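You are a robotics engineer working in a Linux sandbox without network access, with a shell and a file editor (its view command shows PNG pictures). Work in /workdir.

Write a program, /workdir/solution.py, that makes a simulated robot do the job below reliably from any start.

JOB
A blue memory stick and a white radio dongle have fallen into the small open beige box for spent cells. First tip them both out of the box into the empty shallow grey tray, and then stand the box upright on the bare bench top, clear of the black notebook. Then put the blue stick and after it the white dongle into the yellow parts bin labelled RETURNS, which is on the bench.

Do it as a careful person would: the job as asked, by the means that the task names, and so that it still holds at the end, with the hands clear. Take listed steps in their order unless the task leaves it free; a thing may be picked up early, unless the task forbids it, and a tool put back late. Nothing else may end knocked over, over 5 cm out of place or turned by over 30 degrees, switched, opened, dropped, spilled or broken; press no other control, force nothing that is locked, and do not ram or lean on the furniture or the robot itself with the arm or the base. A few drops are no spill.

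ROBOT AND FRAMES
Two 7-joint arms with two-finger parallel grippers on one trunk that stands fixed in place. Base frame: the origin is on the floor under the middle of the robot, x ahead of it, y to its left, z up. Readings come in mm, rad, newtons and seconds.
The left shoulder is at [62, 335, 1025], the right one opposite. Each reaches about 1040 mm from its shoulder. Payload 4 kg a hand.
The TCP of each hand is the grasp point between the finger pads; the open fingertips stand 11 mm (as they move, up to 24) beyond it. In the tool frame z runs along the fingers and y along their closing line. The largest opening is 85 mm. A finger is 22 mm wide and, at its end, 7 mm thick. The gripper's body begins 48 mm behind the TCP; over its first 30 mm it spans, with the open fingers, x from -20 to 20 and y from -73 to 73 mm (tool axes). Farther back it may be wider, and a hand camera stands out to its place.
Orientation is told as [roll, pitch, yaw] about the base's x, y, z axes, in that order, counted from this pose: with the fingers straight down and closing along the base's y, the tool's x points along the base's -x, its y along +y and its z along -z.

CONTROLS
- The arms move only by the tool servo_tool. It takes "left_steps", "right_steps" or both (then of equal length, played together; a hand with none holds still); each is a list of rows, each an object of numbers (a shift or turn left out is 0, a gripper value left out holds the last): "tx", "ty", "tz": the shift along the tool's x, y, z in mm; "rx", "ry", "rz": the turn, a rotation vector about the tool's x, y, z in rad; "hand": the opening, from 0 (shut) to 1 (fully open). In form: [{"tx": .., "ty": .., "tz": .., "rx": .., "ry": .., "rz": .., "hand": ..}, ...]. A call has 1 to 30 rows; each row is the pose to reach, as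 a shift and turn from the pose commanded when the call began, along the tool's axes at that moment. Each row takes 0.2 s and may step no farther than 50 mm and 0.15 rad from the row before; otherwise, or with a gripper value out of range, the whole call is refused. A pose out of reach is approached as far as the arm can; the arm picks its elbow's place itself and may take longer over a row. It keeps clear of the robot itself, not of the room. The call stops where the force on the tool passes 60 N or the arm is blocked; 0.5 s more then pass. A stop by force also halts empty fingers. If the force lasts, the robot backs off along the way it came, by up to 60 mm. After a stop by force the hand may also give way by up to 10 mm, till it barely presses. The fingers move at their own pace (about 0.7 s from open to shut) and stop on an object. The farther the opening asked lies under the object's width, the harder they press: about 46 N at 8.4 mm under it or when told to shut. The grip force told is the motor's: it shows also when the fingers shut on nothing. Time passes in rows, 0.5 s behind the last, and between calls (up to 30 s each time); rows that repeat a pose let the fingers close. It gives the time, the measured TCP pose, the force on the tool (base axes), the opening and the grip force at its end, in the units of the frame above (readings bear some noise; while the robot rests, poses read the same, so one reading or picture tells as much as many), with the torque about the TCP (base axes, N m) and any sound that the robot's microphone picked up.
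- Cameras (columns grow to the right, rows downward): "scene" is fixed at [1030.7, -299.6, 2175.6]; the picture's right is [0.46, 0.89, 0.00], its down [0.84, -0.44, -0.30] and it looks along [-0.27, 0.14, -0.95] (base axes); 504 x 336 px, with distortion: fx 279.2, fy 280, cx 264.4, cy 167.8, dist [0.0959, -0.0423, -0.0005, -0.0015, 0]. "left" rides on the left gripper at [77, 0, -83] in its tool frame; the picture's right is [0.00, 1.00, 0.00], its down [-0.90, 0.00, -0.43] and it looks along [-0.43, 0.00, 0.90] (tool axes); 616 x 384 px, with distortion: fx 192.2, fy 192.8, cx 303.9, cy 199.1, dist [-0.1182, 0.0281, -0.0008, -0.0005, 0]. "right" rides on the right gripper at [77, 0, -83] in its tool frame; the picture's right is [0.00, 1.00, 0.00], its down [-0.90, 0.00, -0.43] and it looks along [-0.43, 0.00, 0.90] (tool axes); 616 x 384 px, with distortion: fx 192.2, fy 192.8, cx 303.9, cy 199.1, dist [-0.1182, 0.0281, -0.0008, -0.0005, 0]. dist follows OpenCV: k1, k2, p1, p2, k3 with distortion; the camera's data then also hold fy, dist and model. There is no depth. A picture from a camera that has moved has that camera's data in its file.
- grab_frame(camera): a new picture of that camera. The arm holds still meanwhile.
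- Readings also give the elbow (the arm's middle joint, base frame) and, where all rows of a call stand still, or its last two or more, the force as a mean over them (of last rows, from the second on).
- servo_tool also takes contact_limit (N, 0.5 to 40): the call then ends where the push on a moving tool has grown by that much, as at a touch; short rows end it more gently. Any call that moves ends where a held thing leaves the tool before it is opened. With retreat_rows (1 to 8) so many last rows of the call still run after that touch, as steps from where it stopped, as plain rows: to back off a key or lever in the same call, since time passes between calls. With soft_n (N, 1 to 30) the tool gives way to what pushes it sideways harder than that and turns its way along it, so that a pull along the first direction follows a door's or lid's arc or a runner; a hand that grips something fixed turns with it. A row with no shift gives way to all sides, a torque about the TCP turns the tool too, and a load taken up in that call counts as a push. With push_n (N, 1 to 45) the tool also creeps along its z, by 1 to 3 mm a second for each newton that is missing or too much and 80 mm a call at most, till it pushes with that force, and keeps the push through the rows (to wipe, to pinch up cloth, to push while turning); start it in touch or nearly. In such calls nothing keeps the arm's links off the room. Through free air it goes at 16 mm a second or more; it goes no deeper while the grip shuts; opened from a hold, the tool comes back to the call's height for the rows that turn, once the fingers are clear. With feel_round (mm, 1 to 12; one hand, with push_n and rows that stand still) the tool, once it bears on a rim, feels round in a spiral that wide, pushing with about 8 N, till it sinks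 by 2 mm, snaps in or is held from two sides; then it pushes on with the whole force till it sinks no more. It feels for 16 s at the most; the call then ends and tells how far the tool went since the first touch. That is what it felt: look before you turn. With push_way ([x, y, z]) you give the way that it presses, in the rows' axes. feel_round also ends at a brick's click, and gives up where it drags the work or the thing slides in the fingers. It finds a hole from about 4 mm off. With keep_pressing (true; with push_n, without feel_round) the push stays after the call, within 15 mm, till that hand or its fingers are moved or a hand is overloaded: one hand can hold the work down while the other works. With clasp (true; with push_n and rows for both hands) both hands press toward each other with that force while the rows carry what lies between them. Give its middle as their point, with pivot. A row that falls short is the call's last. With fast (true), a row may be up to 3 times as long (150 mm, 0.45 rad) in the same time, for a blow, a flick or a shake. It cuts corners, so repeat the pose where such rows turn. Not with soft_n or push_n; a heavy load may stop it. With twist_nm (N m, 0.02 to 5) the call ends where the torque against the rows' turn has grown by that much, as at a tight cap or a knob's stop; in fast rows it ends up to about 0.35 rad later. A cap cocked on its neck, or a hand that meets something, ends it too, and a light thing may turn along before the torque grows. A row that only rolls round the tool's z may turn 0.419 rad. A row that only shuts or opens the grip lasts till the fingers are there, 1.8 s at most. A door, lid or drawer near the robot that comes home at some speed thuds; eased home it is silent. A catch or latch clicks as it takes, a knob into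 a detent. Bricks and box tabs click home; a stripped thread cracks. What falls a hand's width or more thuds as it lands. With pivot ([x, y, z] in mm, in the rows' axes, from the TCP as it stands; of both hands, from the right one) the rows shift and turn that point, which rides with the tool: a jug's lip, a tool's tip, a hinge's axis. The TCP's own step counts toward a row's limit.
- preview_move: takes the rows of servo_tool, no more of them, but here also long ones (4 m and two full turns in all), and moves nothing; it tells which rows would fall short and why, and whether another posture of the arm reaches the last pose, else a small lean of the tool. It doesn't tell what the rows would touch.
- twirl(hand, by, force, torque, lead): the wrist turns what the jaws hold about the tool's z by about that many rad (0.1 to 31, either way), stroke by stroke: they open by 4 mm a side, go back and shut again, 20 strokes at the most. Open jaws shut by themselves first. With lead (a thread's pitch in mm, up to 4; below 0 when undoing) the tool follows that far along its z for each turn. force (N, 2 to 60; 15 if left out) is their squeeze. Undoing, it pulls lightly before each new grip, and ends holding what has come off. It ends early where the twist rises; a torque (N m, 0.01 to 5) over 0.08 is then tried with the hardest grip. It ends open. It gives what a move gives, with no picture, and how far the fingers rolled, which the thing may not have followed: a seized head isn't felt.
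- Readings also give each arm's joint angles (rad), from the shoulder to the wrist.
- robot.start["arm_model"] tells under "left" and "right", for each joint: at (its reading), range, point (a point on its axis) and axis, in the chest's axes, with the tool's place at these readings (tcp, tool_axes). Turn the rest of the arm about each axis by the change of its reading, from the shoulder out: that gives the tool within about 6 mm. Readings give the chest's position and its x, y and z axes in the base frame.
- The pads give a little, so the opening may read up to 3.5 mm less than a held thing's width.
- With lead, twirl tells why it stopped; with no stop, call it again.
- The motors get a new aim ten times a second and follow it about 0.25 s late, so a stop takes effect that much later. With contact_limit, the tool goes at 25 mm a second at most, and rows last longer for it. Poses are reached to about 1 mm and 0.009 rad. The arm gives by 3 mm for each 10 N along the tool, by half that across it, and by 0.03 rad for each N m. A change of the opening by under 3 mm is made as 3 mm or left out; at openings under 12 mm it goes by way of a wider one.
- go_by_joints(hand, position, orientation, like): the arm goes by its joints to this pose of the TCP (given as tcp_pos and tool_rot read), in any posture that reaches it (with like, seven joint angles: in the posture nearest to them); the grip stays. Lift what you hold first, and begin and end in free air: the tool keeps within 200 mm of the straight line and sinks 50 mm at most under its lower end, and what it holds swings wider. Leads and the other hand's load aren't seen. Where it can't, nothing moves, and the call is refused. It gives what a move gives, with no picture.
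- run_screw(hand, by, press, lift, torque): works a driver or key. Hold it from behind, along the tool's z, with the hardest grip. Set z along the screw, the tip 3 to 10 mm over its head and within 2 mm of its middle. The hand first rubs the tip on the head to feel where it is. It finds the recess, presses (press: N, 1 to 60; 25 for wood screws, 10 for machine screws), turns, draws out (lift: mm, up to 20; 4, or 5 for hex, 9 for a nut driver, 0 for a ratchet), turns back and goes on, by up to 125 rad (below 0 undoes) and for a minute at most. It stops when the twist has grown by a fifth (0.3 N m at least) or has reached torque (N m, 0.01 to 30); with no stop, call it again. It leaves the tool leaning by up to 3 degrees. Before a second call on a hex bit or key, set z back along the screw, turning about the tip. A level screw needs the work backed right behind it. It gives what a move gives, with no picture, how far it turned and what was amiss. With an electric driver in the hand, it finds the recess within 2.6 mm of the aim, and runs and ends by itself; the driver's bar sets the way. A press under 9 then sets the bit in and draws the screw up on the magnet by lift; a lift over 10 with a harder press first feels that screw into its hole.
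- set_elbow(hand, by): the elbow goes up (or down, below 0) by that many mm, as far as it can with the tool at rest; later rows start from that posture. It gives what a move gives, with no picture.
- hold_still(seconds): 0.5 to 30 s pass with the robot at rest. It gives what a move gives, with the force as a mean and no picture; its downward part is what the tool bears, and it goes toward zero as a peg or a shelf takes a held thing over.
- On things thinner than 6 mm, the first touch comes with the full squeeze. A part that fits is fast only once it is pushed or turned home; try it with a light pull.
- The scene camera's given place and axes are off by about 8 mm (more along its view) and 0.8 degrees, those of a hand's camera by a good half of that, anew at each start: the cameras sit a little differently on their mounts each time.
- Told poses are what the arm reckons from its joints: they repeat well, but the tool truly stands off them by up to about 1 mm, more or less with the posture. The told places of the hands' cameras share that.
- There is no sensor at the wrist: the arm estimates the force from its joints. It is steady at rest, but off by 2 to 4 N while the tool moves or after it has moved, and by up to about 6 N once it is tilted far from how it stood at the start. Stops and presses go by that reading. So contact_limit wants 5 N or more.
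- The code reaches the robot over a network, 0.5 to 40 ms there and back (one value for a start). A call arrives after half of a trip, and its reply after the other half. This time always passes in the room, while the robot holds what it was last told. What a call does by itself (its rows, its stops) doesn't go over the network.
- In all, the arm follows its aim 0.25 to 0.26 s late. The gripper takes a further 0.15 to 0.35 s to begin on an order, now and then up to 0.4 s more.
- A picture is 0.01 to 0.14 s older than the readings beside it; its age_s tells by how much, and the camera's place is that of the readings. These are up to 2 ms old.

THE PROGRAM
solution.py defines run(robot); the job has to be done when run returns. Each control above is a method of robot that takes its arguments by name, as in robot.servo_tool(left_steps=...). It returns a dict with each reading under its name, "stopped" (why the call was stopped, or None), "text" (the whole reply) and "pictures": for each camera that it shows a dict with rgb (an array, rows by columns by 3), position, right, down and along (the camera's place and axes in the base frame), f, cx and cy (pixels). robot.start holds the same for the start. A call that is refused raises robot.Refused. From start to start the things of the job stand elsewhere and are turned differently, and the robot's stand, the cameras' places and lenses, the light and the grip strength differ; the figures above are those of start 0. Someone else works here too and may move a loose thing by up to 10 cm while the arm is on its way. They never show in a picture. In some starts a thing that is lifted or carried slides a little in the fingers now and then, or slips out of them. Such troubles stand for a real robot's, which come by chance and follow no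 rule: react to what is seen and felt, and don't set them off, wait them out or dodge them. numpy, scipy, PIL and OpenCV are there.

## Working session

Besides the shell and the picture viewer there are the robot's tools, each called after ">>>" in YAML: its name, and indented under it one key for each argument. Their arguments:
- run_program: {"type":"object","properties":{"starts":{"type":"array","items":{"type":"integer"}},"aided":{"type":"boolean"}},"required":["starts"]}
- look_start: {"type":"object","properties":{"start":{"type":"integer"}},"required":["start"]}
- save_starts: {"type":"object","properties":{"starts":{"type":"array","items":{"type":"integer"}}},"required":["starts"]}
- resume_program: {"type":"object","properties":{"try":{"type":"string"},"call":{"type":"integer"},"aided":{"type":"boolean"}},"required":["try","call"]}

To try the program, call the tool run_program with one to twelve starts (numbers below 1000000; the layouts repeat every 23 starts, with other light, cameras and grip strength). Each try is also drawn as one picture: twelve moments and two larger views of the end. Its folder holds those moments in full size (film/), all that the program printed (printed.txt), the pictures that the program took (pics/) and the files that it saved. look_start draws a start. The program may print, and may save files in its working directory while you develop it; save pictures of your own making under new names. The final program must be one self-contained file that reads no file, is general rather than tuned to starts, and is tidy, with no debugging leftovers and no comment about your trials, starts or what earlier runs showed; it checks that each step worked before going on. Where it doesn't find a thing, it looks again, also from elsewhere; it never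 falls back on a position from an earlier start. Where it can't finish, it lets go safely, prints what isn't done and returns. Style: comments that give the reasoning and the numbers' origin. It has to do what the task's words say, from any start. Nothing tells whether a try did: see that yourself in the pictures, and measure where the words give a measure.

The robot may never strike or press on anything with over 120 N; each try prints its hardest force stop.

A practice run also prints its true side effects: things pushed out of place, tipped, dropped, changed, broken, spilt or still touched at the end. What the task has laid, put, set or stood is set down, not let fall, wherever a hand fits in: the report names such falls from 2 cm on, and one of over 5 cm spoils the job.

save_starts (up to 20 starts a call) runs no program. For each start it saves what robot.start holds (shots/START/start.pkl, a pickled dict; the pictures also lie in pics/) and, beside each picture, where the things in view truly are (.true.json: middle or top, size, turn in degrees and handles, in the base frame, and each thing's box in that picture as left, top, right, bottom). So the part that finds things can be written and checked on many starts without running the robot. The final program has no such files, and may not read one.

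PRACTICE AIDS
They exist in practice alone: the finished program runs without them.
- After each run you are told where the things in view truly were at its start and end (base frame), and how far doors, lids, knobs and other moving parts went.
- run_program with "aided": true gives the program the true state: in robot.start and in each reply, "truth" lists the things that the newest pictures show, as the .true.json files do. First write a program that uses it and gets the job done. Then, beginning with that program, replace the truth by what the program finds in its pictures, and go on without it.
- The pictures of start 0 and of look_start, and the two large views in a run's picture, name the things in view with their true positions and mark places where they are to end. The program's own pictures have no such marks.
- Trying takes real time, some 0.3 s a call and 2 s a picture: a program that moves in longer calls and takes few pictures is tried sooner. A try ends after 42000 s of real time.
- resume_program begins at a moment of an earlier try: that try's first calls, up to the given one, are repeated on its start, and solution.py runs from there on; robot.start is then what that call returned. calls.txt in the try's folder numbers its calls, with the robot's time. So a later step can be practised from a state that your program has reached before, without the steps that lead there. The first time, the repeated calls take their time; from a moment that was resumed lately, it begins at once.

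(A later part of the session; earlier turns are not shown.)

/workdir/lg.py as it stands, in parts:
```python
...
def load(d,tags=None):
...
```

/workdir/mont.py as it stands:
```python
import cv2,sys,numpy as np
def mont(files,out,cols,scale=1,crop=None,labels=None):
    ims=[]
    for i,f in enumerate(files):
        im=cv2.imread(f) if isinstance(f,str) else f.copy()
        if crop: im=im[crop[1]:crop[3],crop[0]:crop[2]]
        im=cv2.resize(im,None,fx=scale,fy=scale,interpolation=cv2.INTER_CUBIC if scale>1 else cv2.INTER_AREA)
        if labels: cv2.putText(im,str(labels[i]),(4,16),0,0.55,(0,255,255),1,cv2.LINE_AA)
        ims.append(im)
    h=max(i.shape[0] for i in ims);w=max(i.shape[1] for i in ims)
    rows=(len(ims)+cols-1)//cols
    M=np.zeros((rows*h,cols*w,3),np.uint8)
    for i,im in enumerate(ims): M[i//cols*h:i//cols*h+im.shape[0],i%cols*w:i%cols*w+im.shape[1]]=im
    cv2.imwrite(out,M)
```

```bash
cd /workdir && cat src/i_job.py
```

```text
# ---------------------------------------------------------------------------------------------
# The box: tipping it out and standing it on the bench
# ---------------------------------------------------------------------------------------------
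# The box is held by its long walls, high up and toward its back, where the palm clears the rim.
BOX_GRIP = (-14, 0, 38)

# The course of a pour: the box's tilt, the height of its lowest point over the bench (the tray's
# rim is at 14), and how far its lip stays short of the aim. Between 90 and 128 degrees the items
# slide out; then the box draws back from whatever may still lean on its lip.
POUR = [(75, 45, 24), (90, 20, 34), (108, 18, 36), (128, 18, 36),
        (128, 25, 46), (122, 55, 46), (80, 60, 24)]


def pouring(aim, twist, tilt, height, short):
    """The box's pose in a pour along the x axis of `aim`. Twisted on its own axis, it pours over
    a corner of its rim, which funnels both items to one spot."""
    lip = np.array([BOX[0] / 2 - 3, -np.sign(twist) * (BOX[1] / 2 - 3), BOX[2]])
    tipped = turn("y", tilt) @ turn("z", twist) @ shift(*-lip)
    lowest = apply(tipped, corners(BOX - [4, 4, 0], (0, 0, BOX[2] / 2)))[:, 2].min()
    return aim @ shift(-short, 0, height - lowest) @ tipped


def backed_off(grasp):
    return shift(z=25) @ grasp @ shift(z=-55)


class BoxWork(Workplace):
    """Taking the box, pouring it out and standing it on the bench."""

    def __init__(self, robot):
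        super().__init__(robot)
        self.porter = "left"    # the hand that works the box
        self.aims = []          # those of the pours begun so far
        self.poured = False

    def plan_pours(self, hand, grip):
        """Pours as (cost, aim, twist), the best first: along the tray and at its middle, with
        room for box and hand, with leeway in the joints, and unlike those tried before."""
        tray, plans = self.places["tray"], []
        points = np.vstack([hand_points(BOX[1]), apply(inverse(grip), outside_of("box"))])
        blocks = self.standing(["tray", "box"]) + self.clutter()
        for heading, twist in itertools.product(range(0, 360, 10), (-38, -24, 24, 38)):
            for ahead, aside in ((0, 0), (12, 0), (6, -13), (6, 13)):
                aim = level(*tray[:2, 3], self.bench, heading) @ shift(ahead, aside)
                poses = [pouring(aim, twist, *stage) @ grip for stage in POUR]
                ease = leeway(hand, poses)
                room = clearances(poses[:5], points, blocks).min() if ease > 0 else 0
                if room > 5:
                    cost = (abs(wrap(heading - yaw_of(tray), 180)) / 2 + 38 - abs(twist)
                            + 2 * np.hypot(ahead, aside) + 3 * max(20 - room, 0)
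                            + 60 * max(0.25 - ease, 0)
                            + 30 * sum(apart(aim, tried)[1] < 15 for tried in self.aims))
                    plans.append((cost, aim, twist))
                if room > 20 or ease < -0.1:
                    break
        dbg("plans", hand, len(plans), min([p[0] for p in plans], default=0))  # dev
        return sorted(plans, key=lambda plan: plan[0])

    def porters(self):
        """The hands in the order in which they try for the box: the nearer one first, unless the
        other can pour much better."""
        def cost(hand):
            plans = [(0,)] if self.poured else self.plan_pours(hand, tool(BOX_GRIP, 0, -48))
            return (plans[0][0] if plans else np.inf) + 30 * (hand != self.nearer("box"))
        return sorted(SIDE, key=cost)

    def approach_box(self):
        """Brings a hand in front of the box, and gives the grasp and the box's pose in it. For a
        pour the hand must lean far back, to stay above the bench when the box is tipped."""
        box, blocks = self.places["box"], self.bench_top() + self.standing(["box"])
        pitches = (-35, -20, 0, 20) if self.poured else (-50, -48, -46, -44, -42, -35)
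        for hand, pitch, flip in itertools.product(self.porters(), pitches, (0, 180)):
            grip = tool(BOX_GRIP, 0, pitch)
            grasp = box @ turn("z", flip) @ grip
            before = backed_off(grasp)
            high = within_reach(hand, shift(z=self.bench + 240 - before[2, 3]) @ before)
            if (clearances([before, grasp], hand_points(FULL_OPEN), blocks).min() > 6
                    and leeway(hand, [high, before, grasp]) > 0.02):
                # So near the shoulder a long straight move would wind up the first joint.
                for each in SIDE:
                    self.rest(each)
                self.grip(hand, FULL_OPEN)
                self.by_joints(hand, high)
                if self.go(hand, before, [grasp, shift(z=32) @ grasp]):
                    self.porter = hand
                    dbg("grasp", hand, pitch, flip)  # dev
                    return grasp, inverse(grip)
        raise Setback("no hand finds a way to the box")

    def take_box(self):
        self.locate("box", self.nearer("box"))
        box = self.places["box"]
        # Where the box stands level on the notebook, this close look refines the bench's height.
        if box[2, 2] > 0.999 and abs(box[2, 3] - NOTEBOOK[2] - self.bench) < 5:
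            self.bench = box[2, 3] - NOTEBOOK[2]
        grasp, held = self.approach_box()
        hand = self.porter
        SPY.tag = "boxpre"  # dev
        # The rim shows at a grazing angle from here, but well enough to tell if it has been moved.
        seen, score = fit_rim([self.look(hand)], BOX, box)
        dbg("pre", score, apart(seen, box)[0])  # dev
        if score < 0.35 or apart(seen, box)[0] > 9:
            raise Setback("the box is no longer where it was")
        bumped = self.slide(hand, grasp, contact_limit=BUMP)
        if bumped or abs(self.grip(hand, BOX[1] - 9) - BOX[1]) > 4:
            self.release_box()
            raise Setback("the fingers missed the box")
        self.loads[hand] = "box", held
        self.slide(hand, shift(z=32) @ grasp)

    def held_box(self):
        """Looks how the box sits in the fingers by now; gives the tool's pose in its frame."""
        tool_pose, held = self.pose(self.porter), self.loads[self.porter][1]
        SPY.tag = "held"  # dev
        seen, score = fit_back_wall(self.look(self.porter), tool_pose @ held)
        check_held(seen, score, apart(seen, tool_pose @ held))  # dev
        # The fit is good to about 3 mm; less than that is no slide.
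        if score > 0.5 and apart(seen, tool_pose @ held)[0] > 3:
            self.loads[self.porter] = "box", inverse(tool_pose) @ seen
        return inverse(self.loads[self.porter][1])

    def release_box(self):
        self.loads.pop(self.porter, None)
        self.grip(self.porter, FULL_OPEN)
        self.straight(self.porter, backed_off(self.pose(self.porter)), 12)

    def pour(self):
        hand = self.porter
        self.held_box()
        if self.bin_seems_moved(self.locate("tray", hand)):
            self.locate("bin", hand)
        grip = self.held_box()
        for _, aim, twist in self.plan_pours(hand, grip)[:15]:
            poses = [pouring(aim, twist, *stage) @ grip for stage in POUR]
            if self.go(hand, poses[0], poses[1:], self.clutter()):
                break
        else:
            raise Setback(f"the {hand} hand finds no way to pour into the tray")
        self.aims.append(aim)
        dbg("pour", yaw_of(aim) % 360, twist, wrap(yaw_of(aim) - yaw_of(self.places["tray"]), 180), apply(inverse(aim), self.places["tray"][:3, 3])[:2], leeway(hand, poses))  # dev
        for last, stage in zip(POUR, POUR[1:]):
            self.poured = stage[0] > 90 or self.poured
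            # While the items slide, the box turns by 1.5 degrees a row: they come out gently.
            grip, angle = self.held_box(), 1.5 if stage[0] > last[0] >= 90 else 4.0
            marks = [pouring(aim, twist, *between) @ grip
                     for between in np.linspace(last, stage, 4)[1:]]
            self.drive(hand, chain([self.pose(hand), *marks], 6, angle))

    def plan_stands(self, grip):
        """Poses for the box on the bare bench, the best first: with room all round, out of the
        way of the work at tray and bin, easy for the arm, and near."""
        hand, (spots, room) = self.porter, self.bare_spots()
        points, blocks, plans = self.bulk(hand), self.standing() + self.clutter(), []
        aside = gaps(spots, self.standing(["notebook"]))
        merits = np.minimum(room, 100) + np.minimum(aside, 200) / 3
        blocks, now = blocks + self.other_arm(hand), self.wound_yaw_now(hand)
        # The box's corners lie 57 mm from its middle.
        for k, yaw in itertools.product(np.flatnonzero(room > 60), range(-90, 91, 15)):
            stand = level(*spots[k, :2], self.bench, yaw)
            poses = [stand @ grip, backed_off(stand @ grip)]
            ease = leeway(hand, poses)
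            hand_room = clearances(poses, points, blocks).min() if ease > 0.08 else 0
            if hand_room > 10:
                turning = abs(self.wound_yaws(hand, poses[0])[0] - now)
                plans.append((merits[k] + min(hand_room, 40) / 2 + 60 * min(ease, 0.3)
                              - 0.05 * turning - 0.03 * apart(stand, self.pose(hand))[0], stand))
        return [stand for _, stand in sorted(plans, key=lambda plan: -plan[0])]

    def lower_box(self, grip, stand):
        """Where there is room, the box travels upright and low, as one carries any open box."""
        hand, box = self.porter, self.pose(self.porter) @ inverse(grip)
        points, blocks = self.bulk(hand), self.obstacles(hand) + self.clutter()
        for turned in sorted(range(-60, 61, 15), key=abs):
            upright = level(*box[:2, 3], self.bench + 40, yaw_of(stand) + turned) @ grip
            if (box[2, 3] > self.bench + 60 and clearances([upright], points, blocks)[0] > 12
                    and leeway(hand, [upright]) > 0.2 and leeway(hand, [upright, stand @ grip]) > 0
                    and self.go(hand, upright, avoid=self.clutter())):
                dbg("upright", turned, yaw_of(stand))  # dev
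                return

    def carry_box_aside(self):
        """Brings the box over a bare part of the bench; gives the pose in which it is to stand."""
        hand, grip = self.porter, self.held_box()
        stands = self.plan_stands(grip)
        if stands:
            self.lower_box(grip, stands[0])
        for stand in stands[:8]:
            if self.go(hand, shift(z=35) @ stand @ grip, [stand @ grip], self.clutter()):
                dbg("spot", stand[:3, 3], yaw_of(stand), len(stands))  # dev
                return stand
        raise Setback(f"the {hand} hand finds no bare place for the box")

    def stand_box(self):
        if not self.loads:
            self.take_box()
        hand, stand = self.porter, self.carry_box_aside()
        grip = self.held_box()
        # The box is levelled where it hangs, and then lowered until the bench bears it.
        height = (self.pose(hand) @ inverse(grip))[2, 3] - self.bench
        marks = [self.pose(hand)] + [shift(z=z) @ stand @ grip for z in (min(height, 15), -12)]
        touched = self.drive(hand, chain(marks, 2.0, 1.0), contact_limit=TOUCH)
        self.places["box"] = self.pose(hand) @ inverse(grip)
        dbg("down", touched, self.places["box"][2, 3] - self.bench)  # dev
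        if not touched:
            raise Setback("the box has not met the bench")
        self.release_box()
        self.rest(hand)
        hand = self.nearer("box")
        self.locate("box", hand)
        box, notebook = self.places["box"], block(self.places["notebook"], NOTEBOOK)
        foot = apply(box, corners(BOX * [1, 1, 0]))[:, 2] - self.bench
        if np.abs(foot).max() > 6 or clearances([box], outside_of("box"), [notebook]) < 15:
            plane, room = self.bare
            room[np.linalg.norm(plane - stand[:3, 3], axis=-1) < 70] = 0    # not there again
            raise Setback("the box does not stand clear on the bare bench")
        self.rest(hand)


# ---------------------------------------------------------------------------------------------
# The stick and the dongle
# ---------------------------------------------------------------------------------------------
def underside(name, pose):
    """The heights of an item's lowest corner and of the highest one on its lower face."""
    heights = np.sort(apply(pose, corners(BODY[name]))[:, 2])
    return heights[0], heights[3]


class Job(BoxWork):
    """The steps of the job. Each looks before it acts and checks afterwards, so that after a
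    setback it can simply begin again."""

    def __init__(self, robot):
        super().__init__(robot)
        self.taken = set()      # the items that have been in the fingers
        self.failed = []        # the pinches that have failed since the last good one

    @property
    def picker(self):
        """The hand that works the items."""
        return self.nearer("bin")

    def items_in_tray(self, hand):
        """Four close views from all round show how the items lie, and the tray exactly. With the
        box in the hand they are taken from higher up, and look past it at each half of the tray."""
        height, offsets = 140, [(60, 0), (15, 65), (-25, 0), (15, -65)]
        if hand in self.loads:
            height, offsets = 195, [(30, 0), (0, 70), (-25, 0), (0, -70)]
        for _ in range(3):
            last = self.places["tray"][:2, 3]
            SPY.tag = "items"  # dev
            views = self.look_down(hand, last, height, offsets)
            tray = find_tray(views, self.bench, last, np.array([30, 30]))
            check("tray", tray)  # dev
            if tray is not None:
                self.places["tray"], self.bench = tray, tray[2, 3] - RIM_GLOW
                found = find_items(views, tray @ shift(z=TRAY_FLOOR - RIM_GLOW), TRAY[:2] / 2)
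                for name in BODY: check(name, found.get(name))  # dev
                return self.with_hidden(found)
            self.locate("tray", hand)
        raise Setback("the tray does not show in the close views")

    def with_hidden(self, found):
        """Where one item shows alone, and well off the tray's floor, the other lies under it."""
        if len(found) == 1:
            (name, pose), = found.items()
            other, = BODY.keys() - {name}
            floor = self.bench + TRAY_FLOOR
            if underside(name, pose)[1] > floor + 5 and other not in self.taken:
                found[other] = level(*pose[:2, 3], floor + BODY[other][2] / 2, yaw_of(pose))
        return found

    def items_in_bin(self):
        """Both views are taken from over the bin's floor, so that its walls hide none of it."""
        bin_pose = self.places["bin"]
        SPY.tag = "inbin"  # dev
        views = self.look_down(self.picker, bin_pose[:2, 3], 265, [(55, -25), (40, 30)])
        floor = bin_pose @ shift(z=BIN_FLOOR)
        found = find_items(views, floor, BIN[:2] / 2 - BIN_WALL, dongle_on_yellow)
        for name in BODY: check(name, found.get(name))  # dev
< truncated lines 282-288 >
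...look_down(self.picker, place, 190, [(70, 0), (20, 75), (-30, 0), (20, -75)])
        for view in views:
            view.hide(apply(self.places["bin"], skin(BIN, (0, 0, BIN[2] / 2), 30)), 2)
        found = find_items(views, level(*place[:2], self.bench), np.array([90, 90]))
        for name in BODY: check(name, found.get(name))  # dev
        return found

    def tip_out(self):
        if not self.poured:
            if not self.loads:
                self.take_box()
            self.pour()
        found = self.items_in_tray(self.porter)
        for name, pose in found.items(): dbg("landed", name, apply(inverse(self.aims[-1]), pose[:3, 3]), wrap(yaw_of(pose) - yaw_of(self.aims[-1]), 180))  # dev
        if len(found) < 2:
            self.poured = False
            raise Setback("stick and dongle are not both in the tray")

    def ground_under(self, name):
        for support, height in (("tray", TRAY_FLOOR), ("notebook", NOTEBOOK[2])):
            if self.lies_in(name, support):
                return self.bench + height
        return self.bench

    def feasible(self, options, margin):
        """The pinches, either way round, that are unlike the failed ones, that the arm reaches,
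        and in which the hand stays this far from what is high and its camera over what is low."""
        hand, now = self.picker, self.pose(self.picker)
        around = self.standing(["tray", "notebook"]) + self.clutter()[1:]
        for merit, pinch, opening, width in options:
            if merit < options[0][0] - 4:       # as much as a pinch loses at an item's very end
                return
            if any(apart(pinch, bad)[0] < 6 and abs(pinch[:3, 1] @ bad[:3, 1]) > 0.9
                   for bad in self.failed):
                continue
            for grasp in sorted((pinch, pinch @ turn("z", 180)), key=lambda g: apart(g, now)[1]):
                if (apply(grasp, CAMERA)[2] > self.bench + 50
                        and clearances([grasp], hand_points(opening), around)[0] > margin
                        and leeway(hand, [shift(z=35) @ grasp, grasp]) > 0.03):
                    yield grasp, opening, width

    def pinch(self, name, others):
        """Picks an item up between the fingertips; tells whether they had room for that. Next to
        a high wall the hand leans away from it, and at need makes do with less room."""
        hand, ground = self.picker, self.ground_under(name)
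        blocks = walls(self.places["tray"] @ shift(z=-RIM_GLOW), TRAY, TRAY_WALL)
        blocks += [solid(self.places[other], BODY[other]) for other in others]
        for margin, lean in itertools.product((6, 1), (0, 15, -15, 30, -30, 45, -45)):
            options = pinches(name, self.places[name], ground, blocks, lean)
            if not options and not lean:        # what bars the fingers is low: no lean helps
                break
            for grasp, opening, width in itertools.islice(self.feasible(options, margin), 10):
                self.grip(hand, opening)
                if self.go(hand, shift(z=35) @ grasp, [grasp]):
                    dbg("pinch", name, lean, margin, opening, width)  # dev
                    self.failed.append(grasp)
                    self.close_on(name, grasp, opening, width)
                    self.failed.clear()
                    return True
        return False

    def close_on(self, name, grasp, opening, width):
        hand = self.picker
        self.slide(hand, shift(z=16) @ grasp)
        if self.slide(hand, grasp, 2.0, contact_limit=TOUCH):
            dbg("touch", self.pose(hand)[2, 3] - grasp[2, 3])  # dev
            if self.pose(hand)[2, 3] - grasp[2, 3] > 2:
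                raise Setback(f"a finger came down on something beside the {name}")
            self.straight(hand, shift(z=2) @ self.pose(hand))
        grasp = self.pose(hand)
        # The fingers are told only a little less than the width: squeezed hard, so small a thing
        # would shoot away if it slipped.
        for aim in np.arange(width - 3.5, 0, -3.5):
            self.grip(hand, aim)
            dbg("closed", aim, self.opening(hand), self.readings[hand + "_grasp_force"])  # dev
            if self.squeezes(hand):
                break
        else:
            self.grip(hand, opening)
            raise Setback(f"the fingers missed the {name}")
        self.loads[hand] = name, inverse(grasp) @ self.places[name]
        self.taken.add(name)
        self.slide(hand, shift(z=35) @ grasp, 10)

    def set_down(self, down):
        """Lowers the held item to the pose `down` until it touches, lets go and rises again."""
        hand, above = self.picker, self.pose(self.picker)
        name, held = self.loads[hand]
        # An item that hangs aslant swings flat between the pads with less force than a touch, so
        # the way down has to reach on to where the fingertips meet the floor.
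        lowest, tips = (apply(down, points)[:, 2].min()
                        for points in (self.bulk(hand), hand_points(self.opening(hand))))
        deepest = shift(z=lowest - tips - 12) @ down
        bumped = self.slide(hand, shift(z=22) @ down, 10, contact_limit=BUMP)
        if bumped or not self.slide(hand, deepest, 1.5, contact_limit=TOUCH):
            self.slide(hand, above)
            raise Setback(f"the {name} has not come down where it should")
        dbg("down", self.pose(hand)[2, 3] - down[2, 3])  # dev
        self.places[name] = self.pose(hand) @ held
        del self.loads[hand]
        self.grip(hand, self.opening(hand) + 8)
        self.slide(hand, above, 15)

    def spots_in(self, container, floor):
        """Frames on the middle part of the bin's or the tray's floor."""
        return [self.places[container] @ shift(x, y, floor)
                for x in np.linspace(-0.26, 0.26, 7) * SIZES[container][0]
                for y in np.linspace(-0.2, 0.2, 13) * SIZES[container][1]]

    def go_over(self, spots, stances, blocks, rise):
        """Goes over that spot at which the hand and its item have most room, and gives the hand's
        pose down there; None if they have room at none."""
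        hand, poses, rooms = self.picker, [], []
        points = np.vstack([self.bulk(hand), hand_points(self.opening(hand) + 8)])
        points = points[points[:, 2] > -135]
        for yaw, pitch in stances:
            height = -apply(tool((0, 0, 0), yaw, pitch), points)[:, 2].min()
            poses += [spot @ tool((0, 0, height), yaw, pitch) for spot in spots]
            rooms += list(clearances(poses[-len(spots):], points, blocks))
        for k in np.argsort(rooms)[::-1][:100]:
            down, above = poses[k], shift(z=rise) @ poses[k]
            if rooms[k] > 2 and leeway(hand, [above, down]) > 0.05 and self.go(hand, above, [down]):
                dbg("place", rooms[k], down[:3, 3])  # dev
                return down
        return None

    def go_over_bin(self):
        """The hand is wider than the bin and its camera stands far out, so it fits in only when
        it is turned askew and pitched a little."""
        blocks = bin_walls(self.places["bin"])
        if self.holds(self.picker, "dongle"):
            blocks.append(solid(self.places["stick"], BODY["stick"] + [30, 10, 20]))
        stances = itertools.product((50, 65, 115, 130, 230, 245, 295, 310), (8, 14))
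        down = self.go_over(self.spots_in("bin", BIN_FLOOR), stances, blocks, 140)
        if down is None:
            raise Setback("the hand finds no way into the bin")
        return down

    def lay_aside(self, other):
        """Lays the held item down well away from the other one: in the tray, or else on the bare
        bench near it."""
        tray = self.places["tray"]
        blocks = walls(tray, TRAY, TRAY_WALL) + self.standing(["tray"])
        blocks.append(solid(self.places[other], BODY[other] + 10))
        spots, room = self.bare_spots()
        near = sorted(spots[room > 45], key=lambda spot: np.linalg.norm(spot - tray[:3, 3]))[:60]
        for spots in filter(None, (self.spots_in("tray", TRAY_FLOOR - RIM_GLOW),
                                   [level(*spot[:2], self.bench) for spot in near])):
            down = self.go_over(spots, [(yaw, 0) for yaw in range(0, 360, 30)], blocks, 40)
            if down is not None:
                return self.set_down(down)
        raise Setback(f"the hand finds no place away from the {other}")

    def draw_inward(self, name):
        """Draws an item out of a corner of the tray. One fingertip presses on its top. The other
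        stands lower, outside the opposite wall, lest the tray be dragged along. Then they close."""
        hand, tray, item = self.picker, self.places["tray"], self.places[name]
        across = apply(inverse(tray), item[:3, 3])[1]
        top = apply(item, corners(BODY[name]))[:, 2].max()
        opening = abs(across) + TRAY[1] / 2 + 2
        slant = np.degrees(np.arcsin((top - self.bench - 6) / opening))
        press = (level(*item[:2, 3], top, yaw_of(tray) + 180 * (across < 0))
                 @ turn("x", slant) @ shift(0, -opening / 2 - 1, tip_length(opening)) @ DOWN)
        self.grip(hand, opening)
        for press in (press, press @ turn("z", 180)):
            if (clearances([press], self.bulk(hand), self.standing(["tray"]))[0] > 2
                    and self.go(hand, shift(z=20) @ press, [press])):
                self.slide(hand, shift(z=-4) @ press, 1.5, contact_limit=TOUCH)
                dbg("press", self.pose(hand)[2, 3] - press[2, 3], self.readings[hand + "_force"])  # dev
                # As they close, the fingertips also grow longer, which gives them their hold.
                self.grip(hand, opening - 16)
                dbg("drawn", opening, self.opening(hand), self.readings[hand + "_force"])  # dev
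                self.straight(hand, shift(z=35) @ self.pose(hand), 5)
                return

    def search(self, name):
        """Looks for an item: in the tray, and, if it has slipped, round the place where it did.
        Gives the other items that lie with it."""
        self.grip(self.picker, FULL_OPEN)
        last = self.places.get(name, self.places["tray"])[:2, 3]
        ring = [last + 130 * np.array(way) for way in ((0, -1), (-1, 0), (0, 1), (1, 0))]
        looks = [lambda: self.items_in_tray(self.picker), self.items_in_bin]
        looks += [lambda place=place: self.items_on_bench(place) for place in (last, *ring)]
        for look in looks:
            found = look()
            if name in found:
                self.places.update(found)
                return found.keys() - {name}
        raise Trouble(f"I can't find the {name}")

    def covered(self, name, other):
        """Whether the other item lies on this one."""
        under = apply(self.places[name], skin(BODY[name], gap=3)) + [0, 0, 3]
        higher = underside(other, self.places[other])[1] > underside(name, self.places[name])[1] + 3
        return higher and gaps(under, [solid(self.places[other], BODY[other])]).min() < 0

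    def take_item(self, name):
        """Picks the item up, and first makes room round it if need be. Tells whether it is in
        the hand: it is not if it lies in the bin already."""
        for _ in range(4):
            others = self.search(name)
            if self.lies_in(name, "bin"):
                return False
            if not any(self.covered(name, other) for other in others) and self.pinch(name, others):
                return True
            # Within a body's length, the other item may be what bars the fingers.
            near = [other for other in others
                    if apart(self.places[name], self.places[other])[0] < 45]
            if near and self.pinch(near[0], [name]):
                self.lay_aside(name)
            elif self.lies_in(name, "tray"):
                self.draw_inward(name)
        raise Trouble(f"the fingers have no room at the {name}")

    def put_in_bin(self, name):
        hand = self.picker
        if self.loads and not self.holds(hand, name):
            self.lay_aside(name)
        self.locate("bin", hand)
        if not self.loads and not self.take_item(name):
            return
        down = self.go_over_bin()
        SPY.tag = "overbin"  # dev
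        if self.bin_seems_moved([self.look(hand)]):
            raise Setback("the bin is no longer where it was")
        self.set_down(down)
        self.grip(hand, FULL_OPEN)
        if name not in self.items_in_bin():
            raise Setback(f"the {name} does not show in the bin")

    def persist(self, step, *arguments):
        """Tries a step up to ten times. After a setback the empty hands go back to their rest."""
        for _ in range(10):
            try:
                return step(*arguments)
            except (Setback, self.robot.Refused) as setback:
                print(f"Setback: {setback}.")
                dbg("SETBACK", setback)  # dev
            for hand in SIDE:
                # Where the robot finds no way for that, the next try begins from where it is.
                with contextlib.suppress(self.robot.Refused):
                    if hand in self.loads:
                        self.unwind(hand)
                    else:
                        self.rest(hand)
        raise Trouble("ten tries at it have failed")

    def let_go(self):
        """Lowers whatever is held until it touches, opens, and takes the hands away. The box is
        stood upright on the bench if that can still be done."""
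        if self.holds(self.porter, "box"):
            with contextlib.suppress(Trouble, self.robot.Refused):
                self.stand_box()
        for hand in list(self.loads):
            lowest = apply(self.pose(hand), self.bulk(hand))[:, 2].min()
            down = shift(z=self.bench - lowest - 5) @ self.pose(hand)
            self.straight(hand, down, 4, contact_limit=TOUCH)
            self.grip(hand, self.opening(hand) + 15)
            del self.loads[hand]
        for hand in SIDE:
            self.rest(hand)


def run(robot):
    job = Job(robot)
    steps = [("look over the bench", job.survey),
             ("tip stick and dongle into the tray", job.tip_out),
             ("stand the box on the bare bench", job.stand_box),
             ("put the stick into the bin", job.put_in_bin, "stick"),
             ("put the dongle into the bin", job.put_in_bin, "dongle")]
    try:
        while steps:
            job.persist(*steps[0][1:])
            steps.pop(0)
        print("The job is done.")
    except Exception as trouble:    # whatever it was, the hands must not be left holding things
        _tb.print_exc()  # dev
        print(f"Stopped: {trouble}. Not done: " + "; ".join(step[0] for step in steps) + ".")
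        SPY.tag = "end"  # dev
        for camera in ("scene", "left", "right"): robot.grab_frame(camera=camera)  # dev
    try:
        job.let_go()
    except (Trouble, robot.Refused) as trouble:
        print(f"The hands could not be taken back to their rest: {trouble}.")
```

```bash
cd /workdir && cat > /tmp/m.py <<'E'
import mont,glob
fs=[sorted(glob.glob(f'runs/037_start{s}/pics/*right.png'))[-2] for s in (149,152,156,145)]
mont.mont(fs,'m1.png',2,1.0,labels=[149,152,156,145])
fs=sorted(glob.glob('runs/037_start152/film/*.png'))
mont.mont(fs,'m2.png',3,0.8,labels=[f.split('/')[-1] for f in fs])
E
python3 - < /tmp/m.py
```

```text
(no output)
```

View /workdir/m1.png

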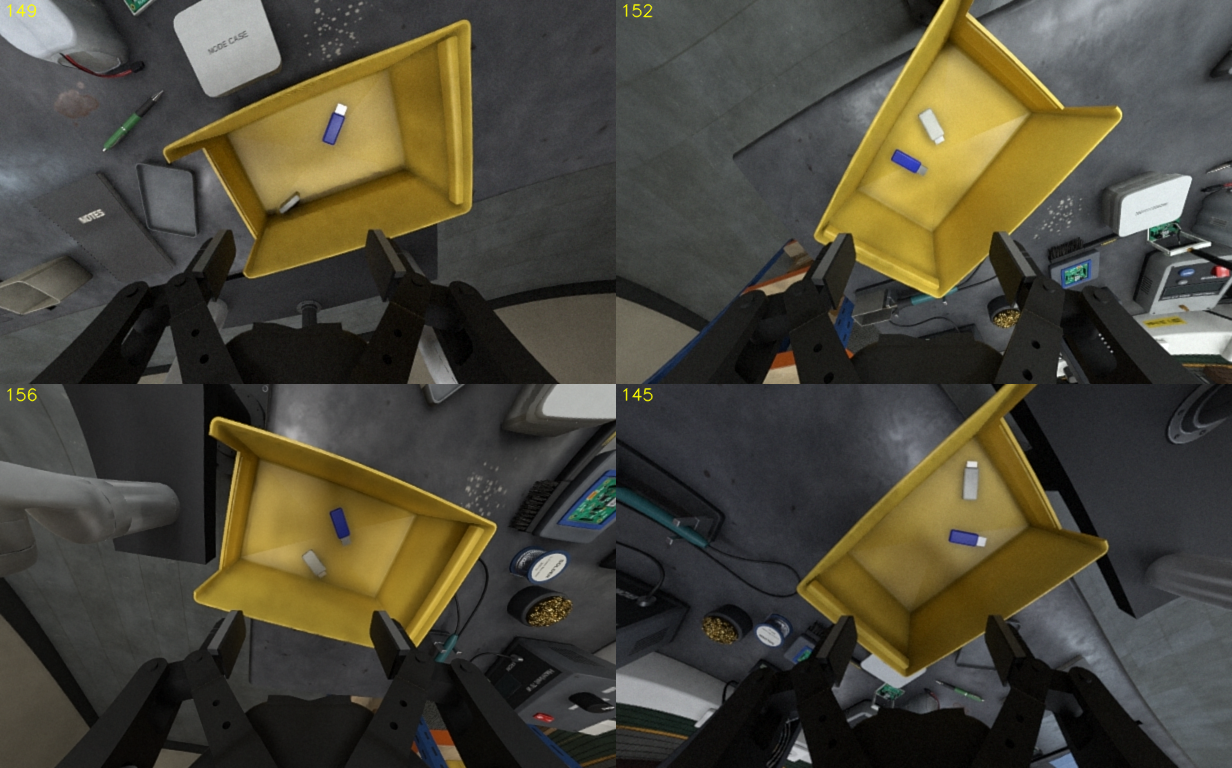

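View /workdir/m2.png

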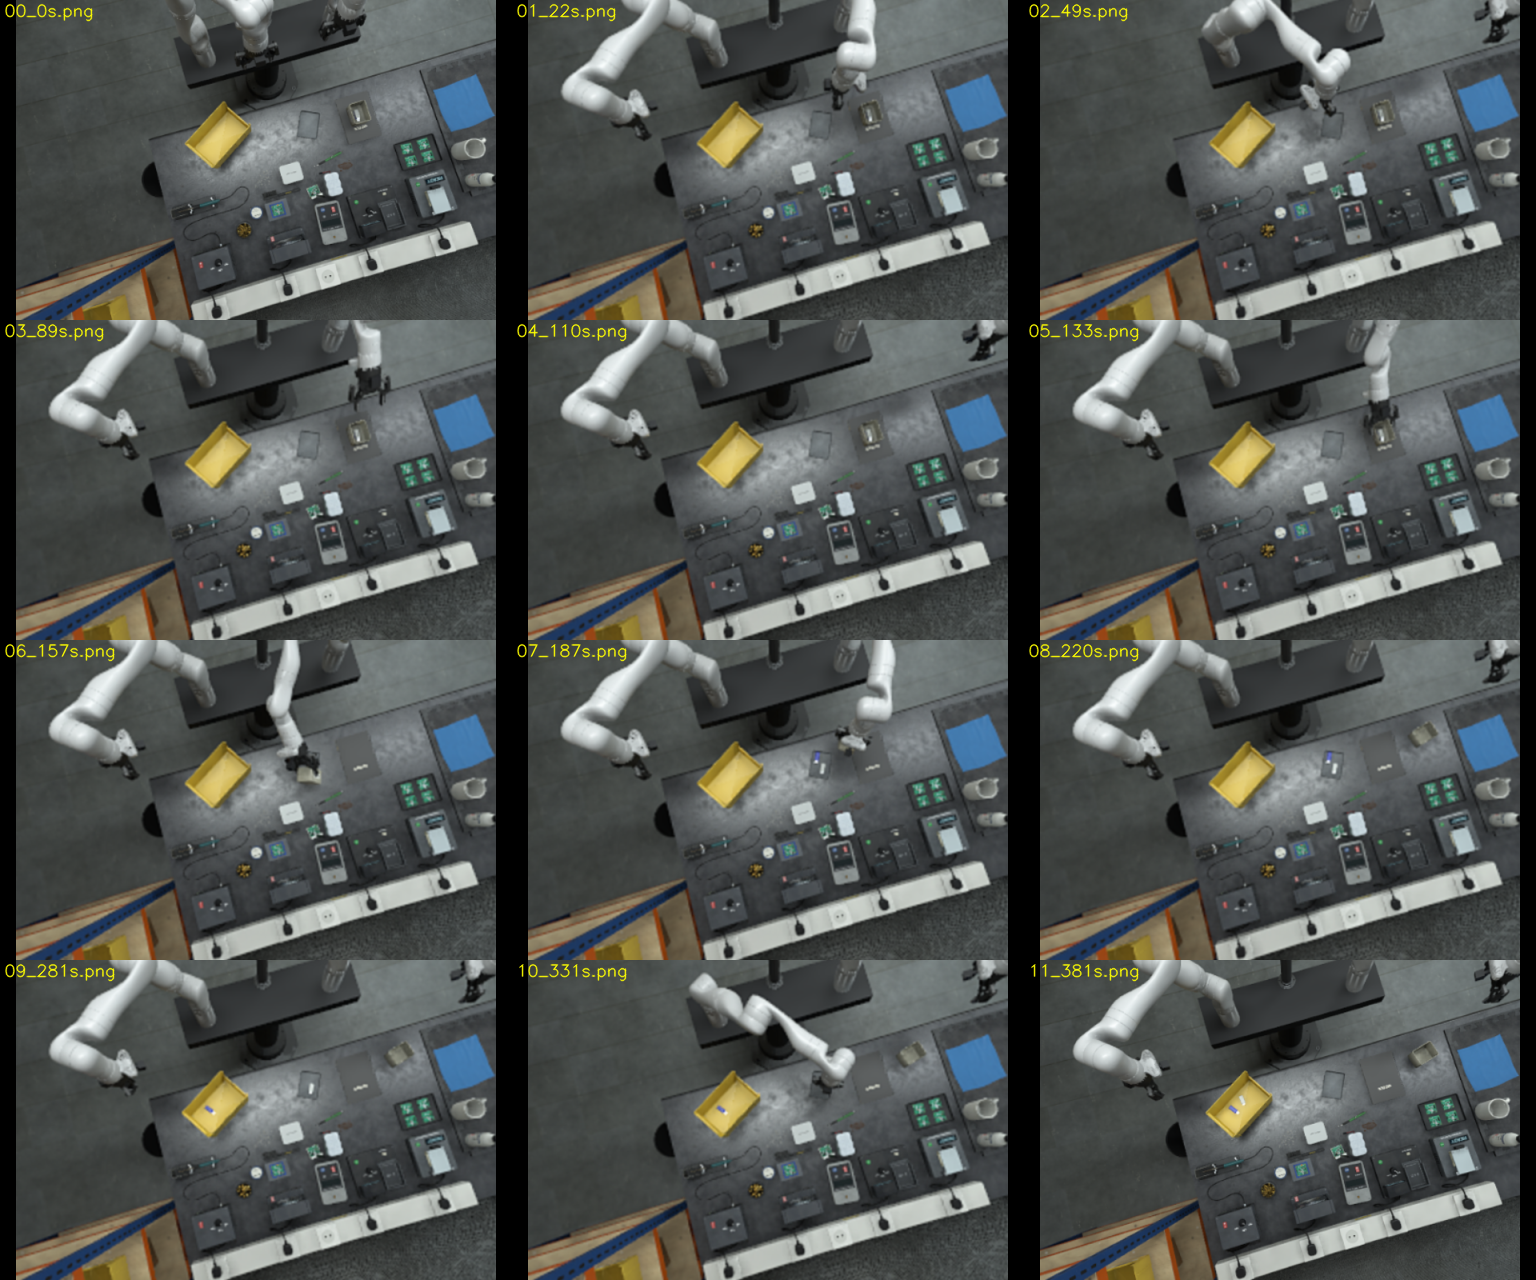

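```bash
cd /workdir && awk '$2>215 && $2<300' runs/037_start152/calls.txt | tr '\n' ';'; echo; cat > /tmp/m.py <<'E'
import mont,glob,json,numpy as np
fs=[f for f in sorted(glob.glob('runs/037_start152/pics/*right.png'))]
for f in fs:
    j=json.load(open(f[:-4]+'.json'))
    print(f.split('/')[-1], {k:(np.round(v).tolist() if k=='position' else v) for k,v in j.items() if k in('position','time_s')})
E
python3 - < /tmp/m.py; ls runs/037_start152
```

```text
136 220.4 s go_by_joints;137 220.4 s preview_move;138 222.7 s servo_tool;139 222.7 s grab_frame;140 224.1 s servo_tool;141 224.1 s grab_frame;142 225.9 s servo_tool;143 227.7 s go_by_joints;144 227.8 s preview_move;145 229.9 s servo_tool;146 229.9 s grab_frame;147 231.1 s servo_tool;148 231.1 s grab_frame;149 232.7 s servo_tool;150 232.8 s preview_move;151 236.9 s servo_tool;152 236.9 s grab_frame;153 238.2 s servo_tool;154 238.3 s grab_frame;155 239.6 s servo_tool;156 239.6 s grab_frame;157 241.0 s servo_tool;158 241.0 s grab_frame;159 247.2 s servo_tool;160 247.3 s preview_move;161 249.6 s servo_tool;162 250.7 s servo_tool;163 253.2 s servo_tool;164 255.3 s servo_tool;165 256.8 s servo_tool;166 257.4 s preview_move;167 263.9 s servo_tool;168 267.2 s servo_tool;169 268.3 s servo_tool;170 280.7 s go_by_joints;171 280.7 s preview_move;172 283.0 s servo_tool;173 283.0 s grab_frame;174 284.4 s servo_tool;175 284.4 s grab_frame;176 286.9 s servo_tool;177 287.0 s preview_move;178 290.4 s servo_tool;179 290.5 s grab_frame;180 292.0 s servo_tool;181 292.0 s grab_frame;182 293.3 s servo_tool;183 293.3 s grab_frame;184 294.7 s servo_tool;185 294.7 s grab_frame;186 298.1 s preview_move;
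000_right.png {'position': [276.0, -128.0, 1309.0]}
022_right.png {'position': [418.0, -139.0, 1207.0]}
026_right.png {'position': [520.0, -184.0, 1211.0]}
029_right.png {'position': [531.0, -170.0, 1225.0]}
033_right.png {'position': [520.0, -94.0, 1213.0]}
171_right.png {'position': [476.0, -323.0, 1215.0]}
173_right.png {'position': [545.0, -312.0, 1214.0]}
178_right.png {'position': [551.0, 98.0, 1049.0]}
180_right.png {'position': [622.0, 65.0, 1050.0]}
182_right.png {'position': [565.0, 14.0, 1051.0]}
184_right.png {'position': [493.0, 42.0, 1050.0]}
202_right.png {'position': [474.0, -323.0, 1215.0]}
204_right.png {'position': [545.0, -312.0, 1214.0]}
208_right.png {'position': [551.0, 98.0, 1050.0]}
210_right.png {'position': [622.0, 64.0, 1049.0]}
212_right.png {'position': [564.0, 15.0, 1050.0]}
214_right.png {'position': [493.0, 42.0, 1050.0]}
218_right.png {'position': [515.0, -319.0, 1174.0]}
220_right.png {'position': [573.0, -324.0, 1174.0]}
223_right.png {'position': [509.0, -344.0, 1214.0]}
225_right.png {'position': [579.0, -332.0, 1214.0]}
229_right.png {'position': [552.0, 100.0, 1050.0]}
232_right.png {'position': [624.0, 68.0, 1049.0]}
234_right.png {'position': [566.0, 17.0, 1050.0]}
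236_right.png {'position': [495.0, 45.0, 1050.0]}
248_right.png {'position': [464.0, -371.0, 1183.0]}
260_right.png {'position': [489.0, -370.0, 1175.0]}
263_right.png {'position': [526.0, -326.0, 1174.0]}
calls.txt
film
film.png
pics
printed.txt
solution.py
```

```bash
cd /workdir && cmp solution.py final_036.py && cat > solution.py <<'E'
def run(robot):
    s = robot.start
    print({k: s.get(k) for k in ("time_s", "stopped", "right_tcp_pos", "right_tool_rot", "right_force", "right_grip_width", "right_grasp_force")})
    print(str(s.get("text"))[:260])
    robot.grab_frame(camera="scene")
    robot.grab_frame(camera="right")
E
grep -n "def rest" -A32 final_036.py; grep -n "def go(" -A45 final_036.py
```

```text
1127:    def rest(self, hand):
1128-        if apart(self.pose(hand), REST[hand])[0] > 5:
1129-            self.rise(hand)
1130-            self.by_joints(hand, REST[hand])
1131-
1132-    def unwind(self, hand):
1133-        """Brings an arm whose elbow or wrist has strayed back to its usual posture."""
1134-        strayed = self.readings[hand + "_joint angles"] - posture(hand, self.pose(hand))
1135-        if np.abs(strayed[[2, 5]]).max() > 1:
1136-            self.rise(hand)
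1137-            self.by_joints(hand, self.pose(hand))
1138-
1139-    def shot(self, hand):
1140-        picture = self.robot.grab_frame(camera=hand)["pictures"][hand]
1141-        return picture, self.pose(hand), self.opening(hand)
1142-
1143-    def view(self, hand, picture, pose, opening):
1144-        view = View(picture, pose @ self.mounts[hand])
1145-        view.hide_hand(pose, opening)
1146-        if hand in self.loads:
1147-            name, held = self.loads[hand]
1148-            view.hide(apply(pose @ held, outside_of(name)), 6)
1149-        return view
1150-
1151-    def look(self, hand):
1152-        return self.view(hand, *self.shot(hand))
1153-
1154-    def look_down(self, hand, place, height, offsets):
1155-        """Views from `height` above a place on the bench, with the camera set back and aside by
1156-        each of the offsets. Where the hand has no room there, they are taken from higher up."""
1157-        now, points = swing_and_yaw(self.pose(hand))[1], self.bulk(hand)
1158-        turns = sorted(range(-180, 180, 30), key=abs)
1159-        # The held box fills the middle of the picture, so the place has to show above it. And the
1109:    def go(self, hand, goal, then=(), avoid=()):
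1110-        """Goes to the goal, if there is a free way and the arm can go on through `then`."""
1111-        blocks = self.obstacles(hand) + list(avoid)
1112-        rows = self.route(hand, goal, self.bulk(hand), blocks, chain([goal, *then]))
1113-        if rows is not None:
1114-            self.drive(hand, rows)
1115-        return rows is not None
1116-
1117-    def rise(self, hand):
1118-        """Takes a hand up to where a move by the joints, which may sink by 50 mm, passes over the
1119-        bin. If the other arm bars the way straight up, it slants toward the hand's own side."""
1120-        for aside in (0, 50, 100):
1121-            way = shift(0, SIDE[hand] * aside, self.bench + 240 - self.pose(hand)[2, 3])
1122-            if way[2, 3] > 25:
1123-                self.straight(hand, within_reach(hand, way @ self.pose(hand)))
1124-        if self.pose(hand)[2, 3] < self.bench + BIN[2] + 70:
1125-            raise Trouble(f"the {hand} hand can't rise")
1126-
1127-    def rest(self, hand):
1128-        if apart(self.pose(hand), REST[hand])[0] > 5:
1129-            self.rise(hand)
1130-            self.by_joints(hand, REST[hand])
1131-
1132-    def unwind(self, hand):
1133-        """Brings an arm whose elbow or wrist has strayed back to its usual posture."""
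1134-        strayed = self.readings[hand + "_joint angles"] - posture(hand, self.pose(hand))
1135-        if np.abs(strayed[[2, 5]]).max() > 1:
1136-            self.rise(hand)
1137-            self.by_joints(hand, self.pose(hand))
1138-
1139-    def shot(self, hand):
1140-        picture = self.robot.grab_frame(camera=hand)["pictures"][hand]
1141-        return picture, self.pose(hand), self.opening(hand)
1142-
1143-    def view(self, hand, picture, pose, opening):
1144-        view = View(picture, pose @ self.mounts[hand])
1145-        view.hide_hand(pose, opening)
1146-        if hand in self.loads:
1147-            name, held = self.loads[hand]
1148-            view.hide(apply(pose @ held, outside_of(name)), 6)
1149-        return view
1150-
1151-    def look(self, hand):
1152-        return self.view(hand, *self.shot(hand))
1153-
1154-    def look_down(self, hand, place, height, offsets):
```

>>> resume_program:
  try: "037_start152"
  call: 167

```text
start 152: the program ran to its end; ended at 264 s after 2 calls; force stops 0; side effects: stick is still touched; picture: runs/038_start152/film.png
truly, at the start (base frame, mm): spent cell box middle [580.0, 250.0, 953.0], turned 0.0 degrees; flashed board tray middle [560.0, 38.0, 917.0], turned -25.0 degrees; bench top top [730.0, -40.0, 910.0], turned -90.0 degrees; parts bin middle [515.0, -348.0, 972.0], turned -147.0 degrees; radio dongle middle [576.0, 250.0, 939.0], turned -90.0 degrees; notebook middle [590.0, 260.0, 916.0], turned -90.0 degrees
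truly, at the end (base frame, mm): spent cell box middle [549.0, 447.0, 940.0], turned -75.0 degrees; flashed board tray middle [562.0, 41.0, 917.0], turned -25.0 degrees; bench top top [730.0, -40.0, 910.0], turned -90.0 degrees; memory stick middle [521.0, -257.0, 1064.0], turned -113.0 degrees; parts bin middle [515.0, -348.0, 972.0], turned -147.0 degrees; radio dongle middle [577.0, 46.0, 918.0], turned 63.0 degrees; case lid middle [745.0, -100.0, 945.0], turned -90.0 degrees; field case middle [745.0, -100.0, 927.0], turned -90.0 degrees; bench brush middle [811.0, -164.0, 916.0], turned -90.0 degrees; microfibre cloth middle [663.0, 708.0, 921.0], its own corners [[553.0, 801.0, 922.0], [568.0, 604.0, 921.0], [766.0, 618.0, 921.0], [751.0, 815.0, 921.0]], 100% lying open; soldering iron middle [770.0, -521.0, 949.0], turned -90.0 degrees; solder reel middle [851.0, -290.0, 926.0], turned -90.0 degrees; repair board middle [880.0, -200.0, 926.0], turned -90.0 degrees; board holder middle [880.0, -200.0, 917.0], turned -90.0 degrees; iron cord middle [832.0, -456.0, 917.0]; iron rest middle [770.0, -538.0, 937.0], turned -90.0 degrees
truly, parts that move: mode dial turns from -55 (shut) to 55 (open) degrees: -55 at the start, -55 to -55 on the way, -55 at the end; analyser switch turns from -12 (shut) to 12 (open) degrees: -12 at the start, -12 to -12 on the way, -12 at the end; sweep button slides from 0 (shut) to 2 (open) mm: -0 at the start, -0 to -0 on the way, -0 at the end; top bench drawer slides from 0 (shut) to 380 (open) mm: 0 at the start, 0 to 0 on the way, 0 at the end
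{'time_s': 263.9, 'stopped': None, 'right_tcp_pos': [522.3, -252.7, 1087.5], 'right_tool_rot': [0.161, 0.011, 2.752], 'right_force': [0.8, 0.7, -1.7], 'right_grip_width': 17.9, 'right_grasp_force': 21.0}
time_s: 263.9
left_tcp_pos: [419.6, 619.9, 1159.7]
left_tool_rot: [-0.002, 0.0, 1.398]
left_force: [-1.3, -0.6, 0.8]
left_torque: [0.09, -0.31, -0.09]
left_grip_width: 85.1
left_grasp_force: 0.1
left_joint angles: [-0.703, 0.37, -0.037, 1.035, 0.012, 1.737, 2.
```

>>> resume_program:
  try: "037_start152"
  call: 168

```text
start 152: the program ran to its end; ended at 267 s after 2 calls; force stops 0; side effects: stick is still touched; picture: runs/039_start152/film.png
truly, at the start (base frame, mm): spent cell box middle [580.0, 250.0, 953.0], turned 0.0 degrees; flashed board tray middle [560.0, 38.0, 917.0], turned -25.0 degrees; bench top top [730.0, -40.0, 910.0], turned -90.0 degrees; parts bin middle [515.0, -348.0, 972.0], turned -147.0 degrees; radio dongle middle [576.0, 250.0, 939.0], turned -90.0 degrees; notebook middle [590.0, 260.0, 916.0], turned -90.0 degrees
truly, at the end (base frame, mm): spent cell box middle [549.0, 447.0, 940.0], turned -75.0 degrees; flashed board tray middle [562.0, 41.0, 917.0], turned -25.0 degrees; bench top top [730.0, -40.0, 910.0], turned -90.0 degrees; memory stick middle [523.0, -396.0, 1065.0], turned 162.0 degrees; parts bin middle [515.0, -348.0, 972.0], turned -147.0 degrees; radio dongle middle [577.0, 46.0, 918.0], turned 63.0 degrees; soldering iron middle [770.0, -521.0, 949.0], turned -90.0 degrees; iron rest middle [770.0, -538.0, 937.0], turned -90.0 degrees; microfibre cloth middle [663.0, 708.0, 921.0], its own corners [[553.0, 801.0, 922.0], [568.0, 604.0, 921.0], [766.0, 618.0, 921.0],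 [751.0, 815.0, 921.0]], 100% lying open; iron cord middle [832.0, -456.0, 917.0]; solder reel middle [851.0, -290.0, 926.0], turned -90.0 degrees; case lid middle [745.0, -100.0, 945.0], turned -90.0 degrees; bench brush middle [811.0, -164.0, 916.0], turned -90.0 degrees; field case middle [745.0, -100.0, 927.0], turned -90.0 degrees; brass wool pot middle [920.0, -360.0, 931.0], turned -90.0 degrees; repair board middle [880.0, -200.0, 926.0], turned -90.0 degrees
{'time_s': 267.2, 'stopped': None, 'right_tcp_pos': [525.1, -390.9, 1088.7], 'right_tool_rot': [-0.003, 0.246, 1.269], 'right_force': [-0.3, 1.5, 0.5], 'right_grip_width': 17.9, 'right_grasp_force': 21.0}
time_s: 267.2
left_tcp_pos: [419.6, 619.9, 1159.7]
left_tool_rot: [-0.002, 0.0, 1.398]
left_force: [-1.5, -0.9, 1.1]
left_torque: [0.13, -0.32, -0.08]
left_grip_width: 85.1
left_grasp_force: 0.1
left_joint angles: [-0.703, 0.37, -0.037, 1.035, 0.012, 1.737, 2.
```

>>> resume_program:
  try: "037_start149"
  call: 168

```text
start 149: the program ran to its end; ended at 277 s after 2 calls; force stops 0; side effects: dongle is still touched; picture: runs/040_start149/film.png
truly, at the start (base frame, mm): spent cell box middle [480.0, 200.0, 953.0], turned 0.0 degrees; flashed board tray middle [508.0, 47.0, 917.0], turned 149.0 degrees; bench top top [630.0, -90.0, 910.0], turned -90.0 degrees; parts bin middle [499.0, -203.0, 972.0], turned -179.0 degrees; radio dongle middle [476.0, 200.0, 939.0], turned -90.0 degrees; notebook middle [490.0, 210.0, 916.0], turned -90.0 degrees; case lid middle [645.0, -150.0, 945.0], turned -90.0 degrees; field case middle [645.0, -150.0, 927.0], turned -90.0 degrees; pen middle [630.0, 30.0, 915.0], turned -78.0 degrees; battery lead middle [685.0, 6.0,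 934.0]
truly, at the end (base frame, mm): spent cell box middle [448.0, 394.0, 940.0], turned -90.0 degrees; flashed board tray middle [508.0, 47.0, 917.0], turned 149.0 degrees; bench top top [630.0, -90.0, 910.0], turned -90.0 degrees; memory stick middle [522.0, -228.0, 918.0], turned 51.0 degrees; parts bin middle [499.0, -203.0, 973.0], turned -179.0 degrees; radio dongle middle [472.0, -118.0, 1064.0], turned -159.0 degrees; case lid middle [645.0, -150.0, 945.0], turned -90.0 degrees; field case middle [645.0, -150.0, 927.0], turned -90.0 degrees; pen middle [630.0, 30.0, 915.0], turned -78.0 degrees; microfibre cloth middle [563.0, 658.0, 921.0], its own corners [[453.0, 751.0, 922.0], [468.0, 554.0, 921.0], [666.0, 568.0, 921.0], [651.0, 765.0, 921.0]], 100% lying open; pack 09 battery plug middle [682.0, -21.0, 914.0], turned -2.0 degrees; battery lead middle [685.0, 6.0, 934.0]; antenna middle [769.0, -73.0, 1042.0], turned -84.0 degrees; bench brush middle [711.0, -214.0, 916.0], turned -90.0 degrees; battery pack middle [740.0, 5.0, 939.0], turned -92.0 degrees; sensor node middle [750.0, -75.0, 930.0], turned -84.0 degrees
truly, parts that move: flash button slides from 0 (shut) to 2 (open) mm: -0 at the start, -0 to -0 on the way, -0 at the end; start button slides from 0 (shut) to 2 (open) mm: -0 at the start, -0 to -0 on the way, -0 at the end; sweep button slides from 0 (shut) to 2 (open) mm: -0 at the start, -0 to -0 on the way, -0 at the end; analyser switch turns from -12 (shut) to 12 (open) degrees: -12 at the start, -12 to -12 on the way, -12 at the end; top bench drawer slides from 0 (shut) to 380 (open) mm: 0 at the start, 0 to 0 on the way, 0 at the end
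{'time_s': 277.2, 'stopped': None, 'right_tcp_pos': [475.6, -119.5, 1085.2], 'right_tool_rot': [-0.142, 0.139, -1.225], 'right_force': [0.1, 1.1, -1.2], 'right_grip_width': 18.8, 'right_grasp_force': 17.1}
time_s: 277.2
left_tcp_pos: [420.3, 620.0, 1159.5]
left_tool_rot: [-0.002, -0.002, 1.396]
left_force: [1.9, -2.3, 0.6]
left_torque: [0.42, 0.22, 0.05]
left_grip_width: 85.2
left_grasp_force: 0.1
left_joint angles: [-0.679, 0.368, 0.005, 1.038, -0.002, 1.733, 2
```

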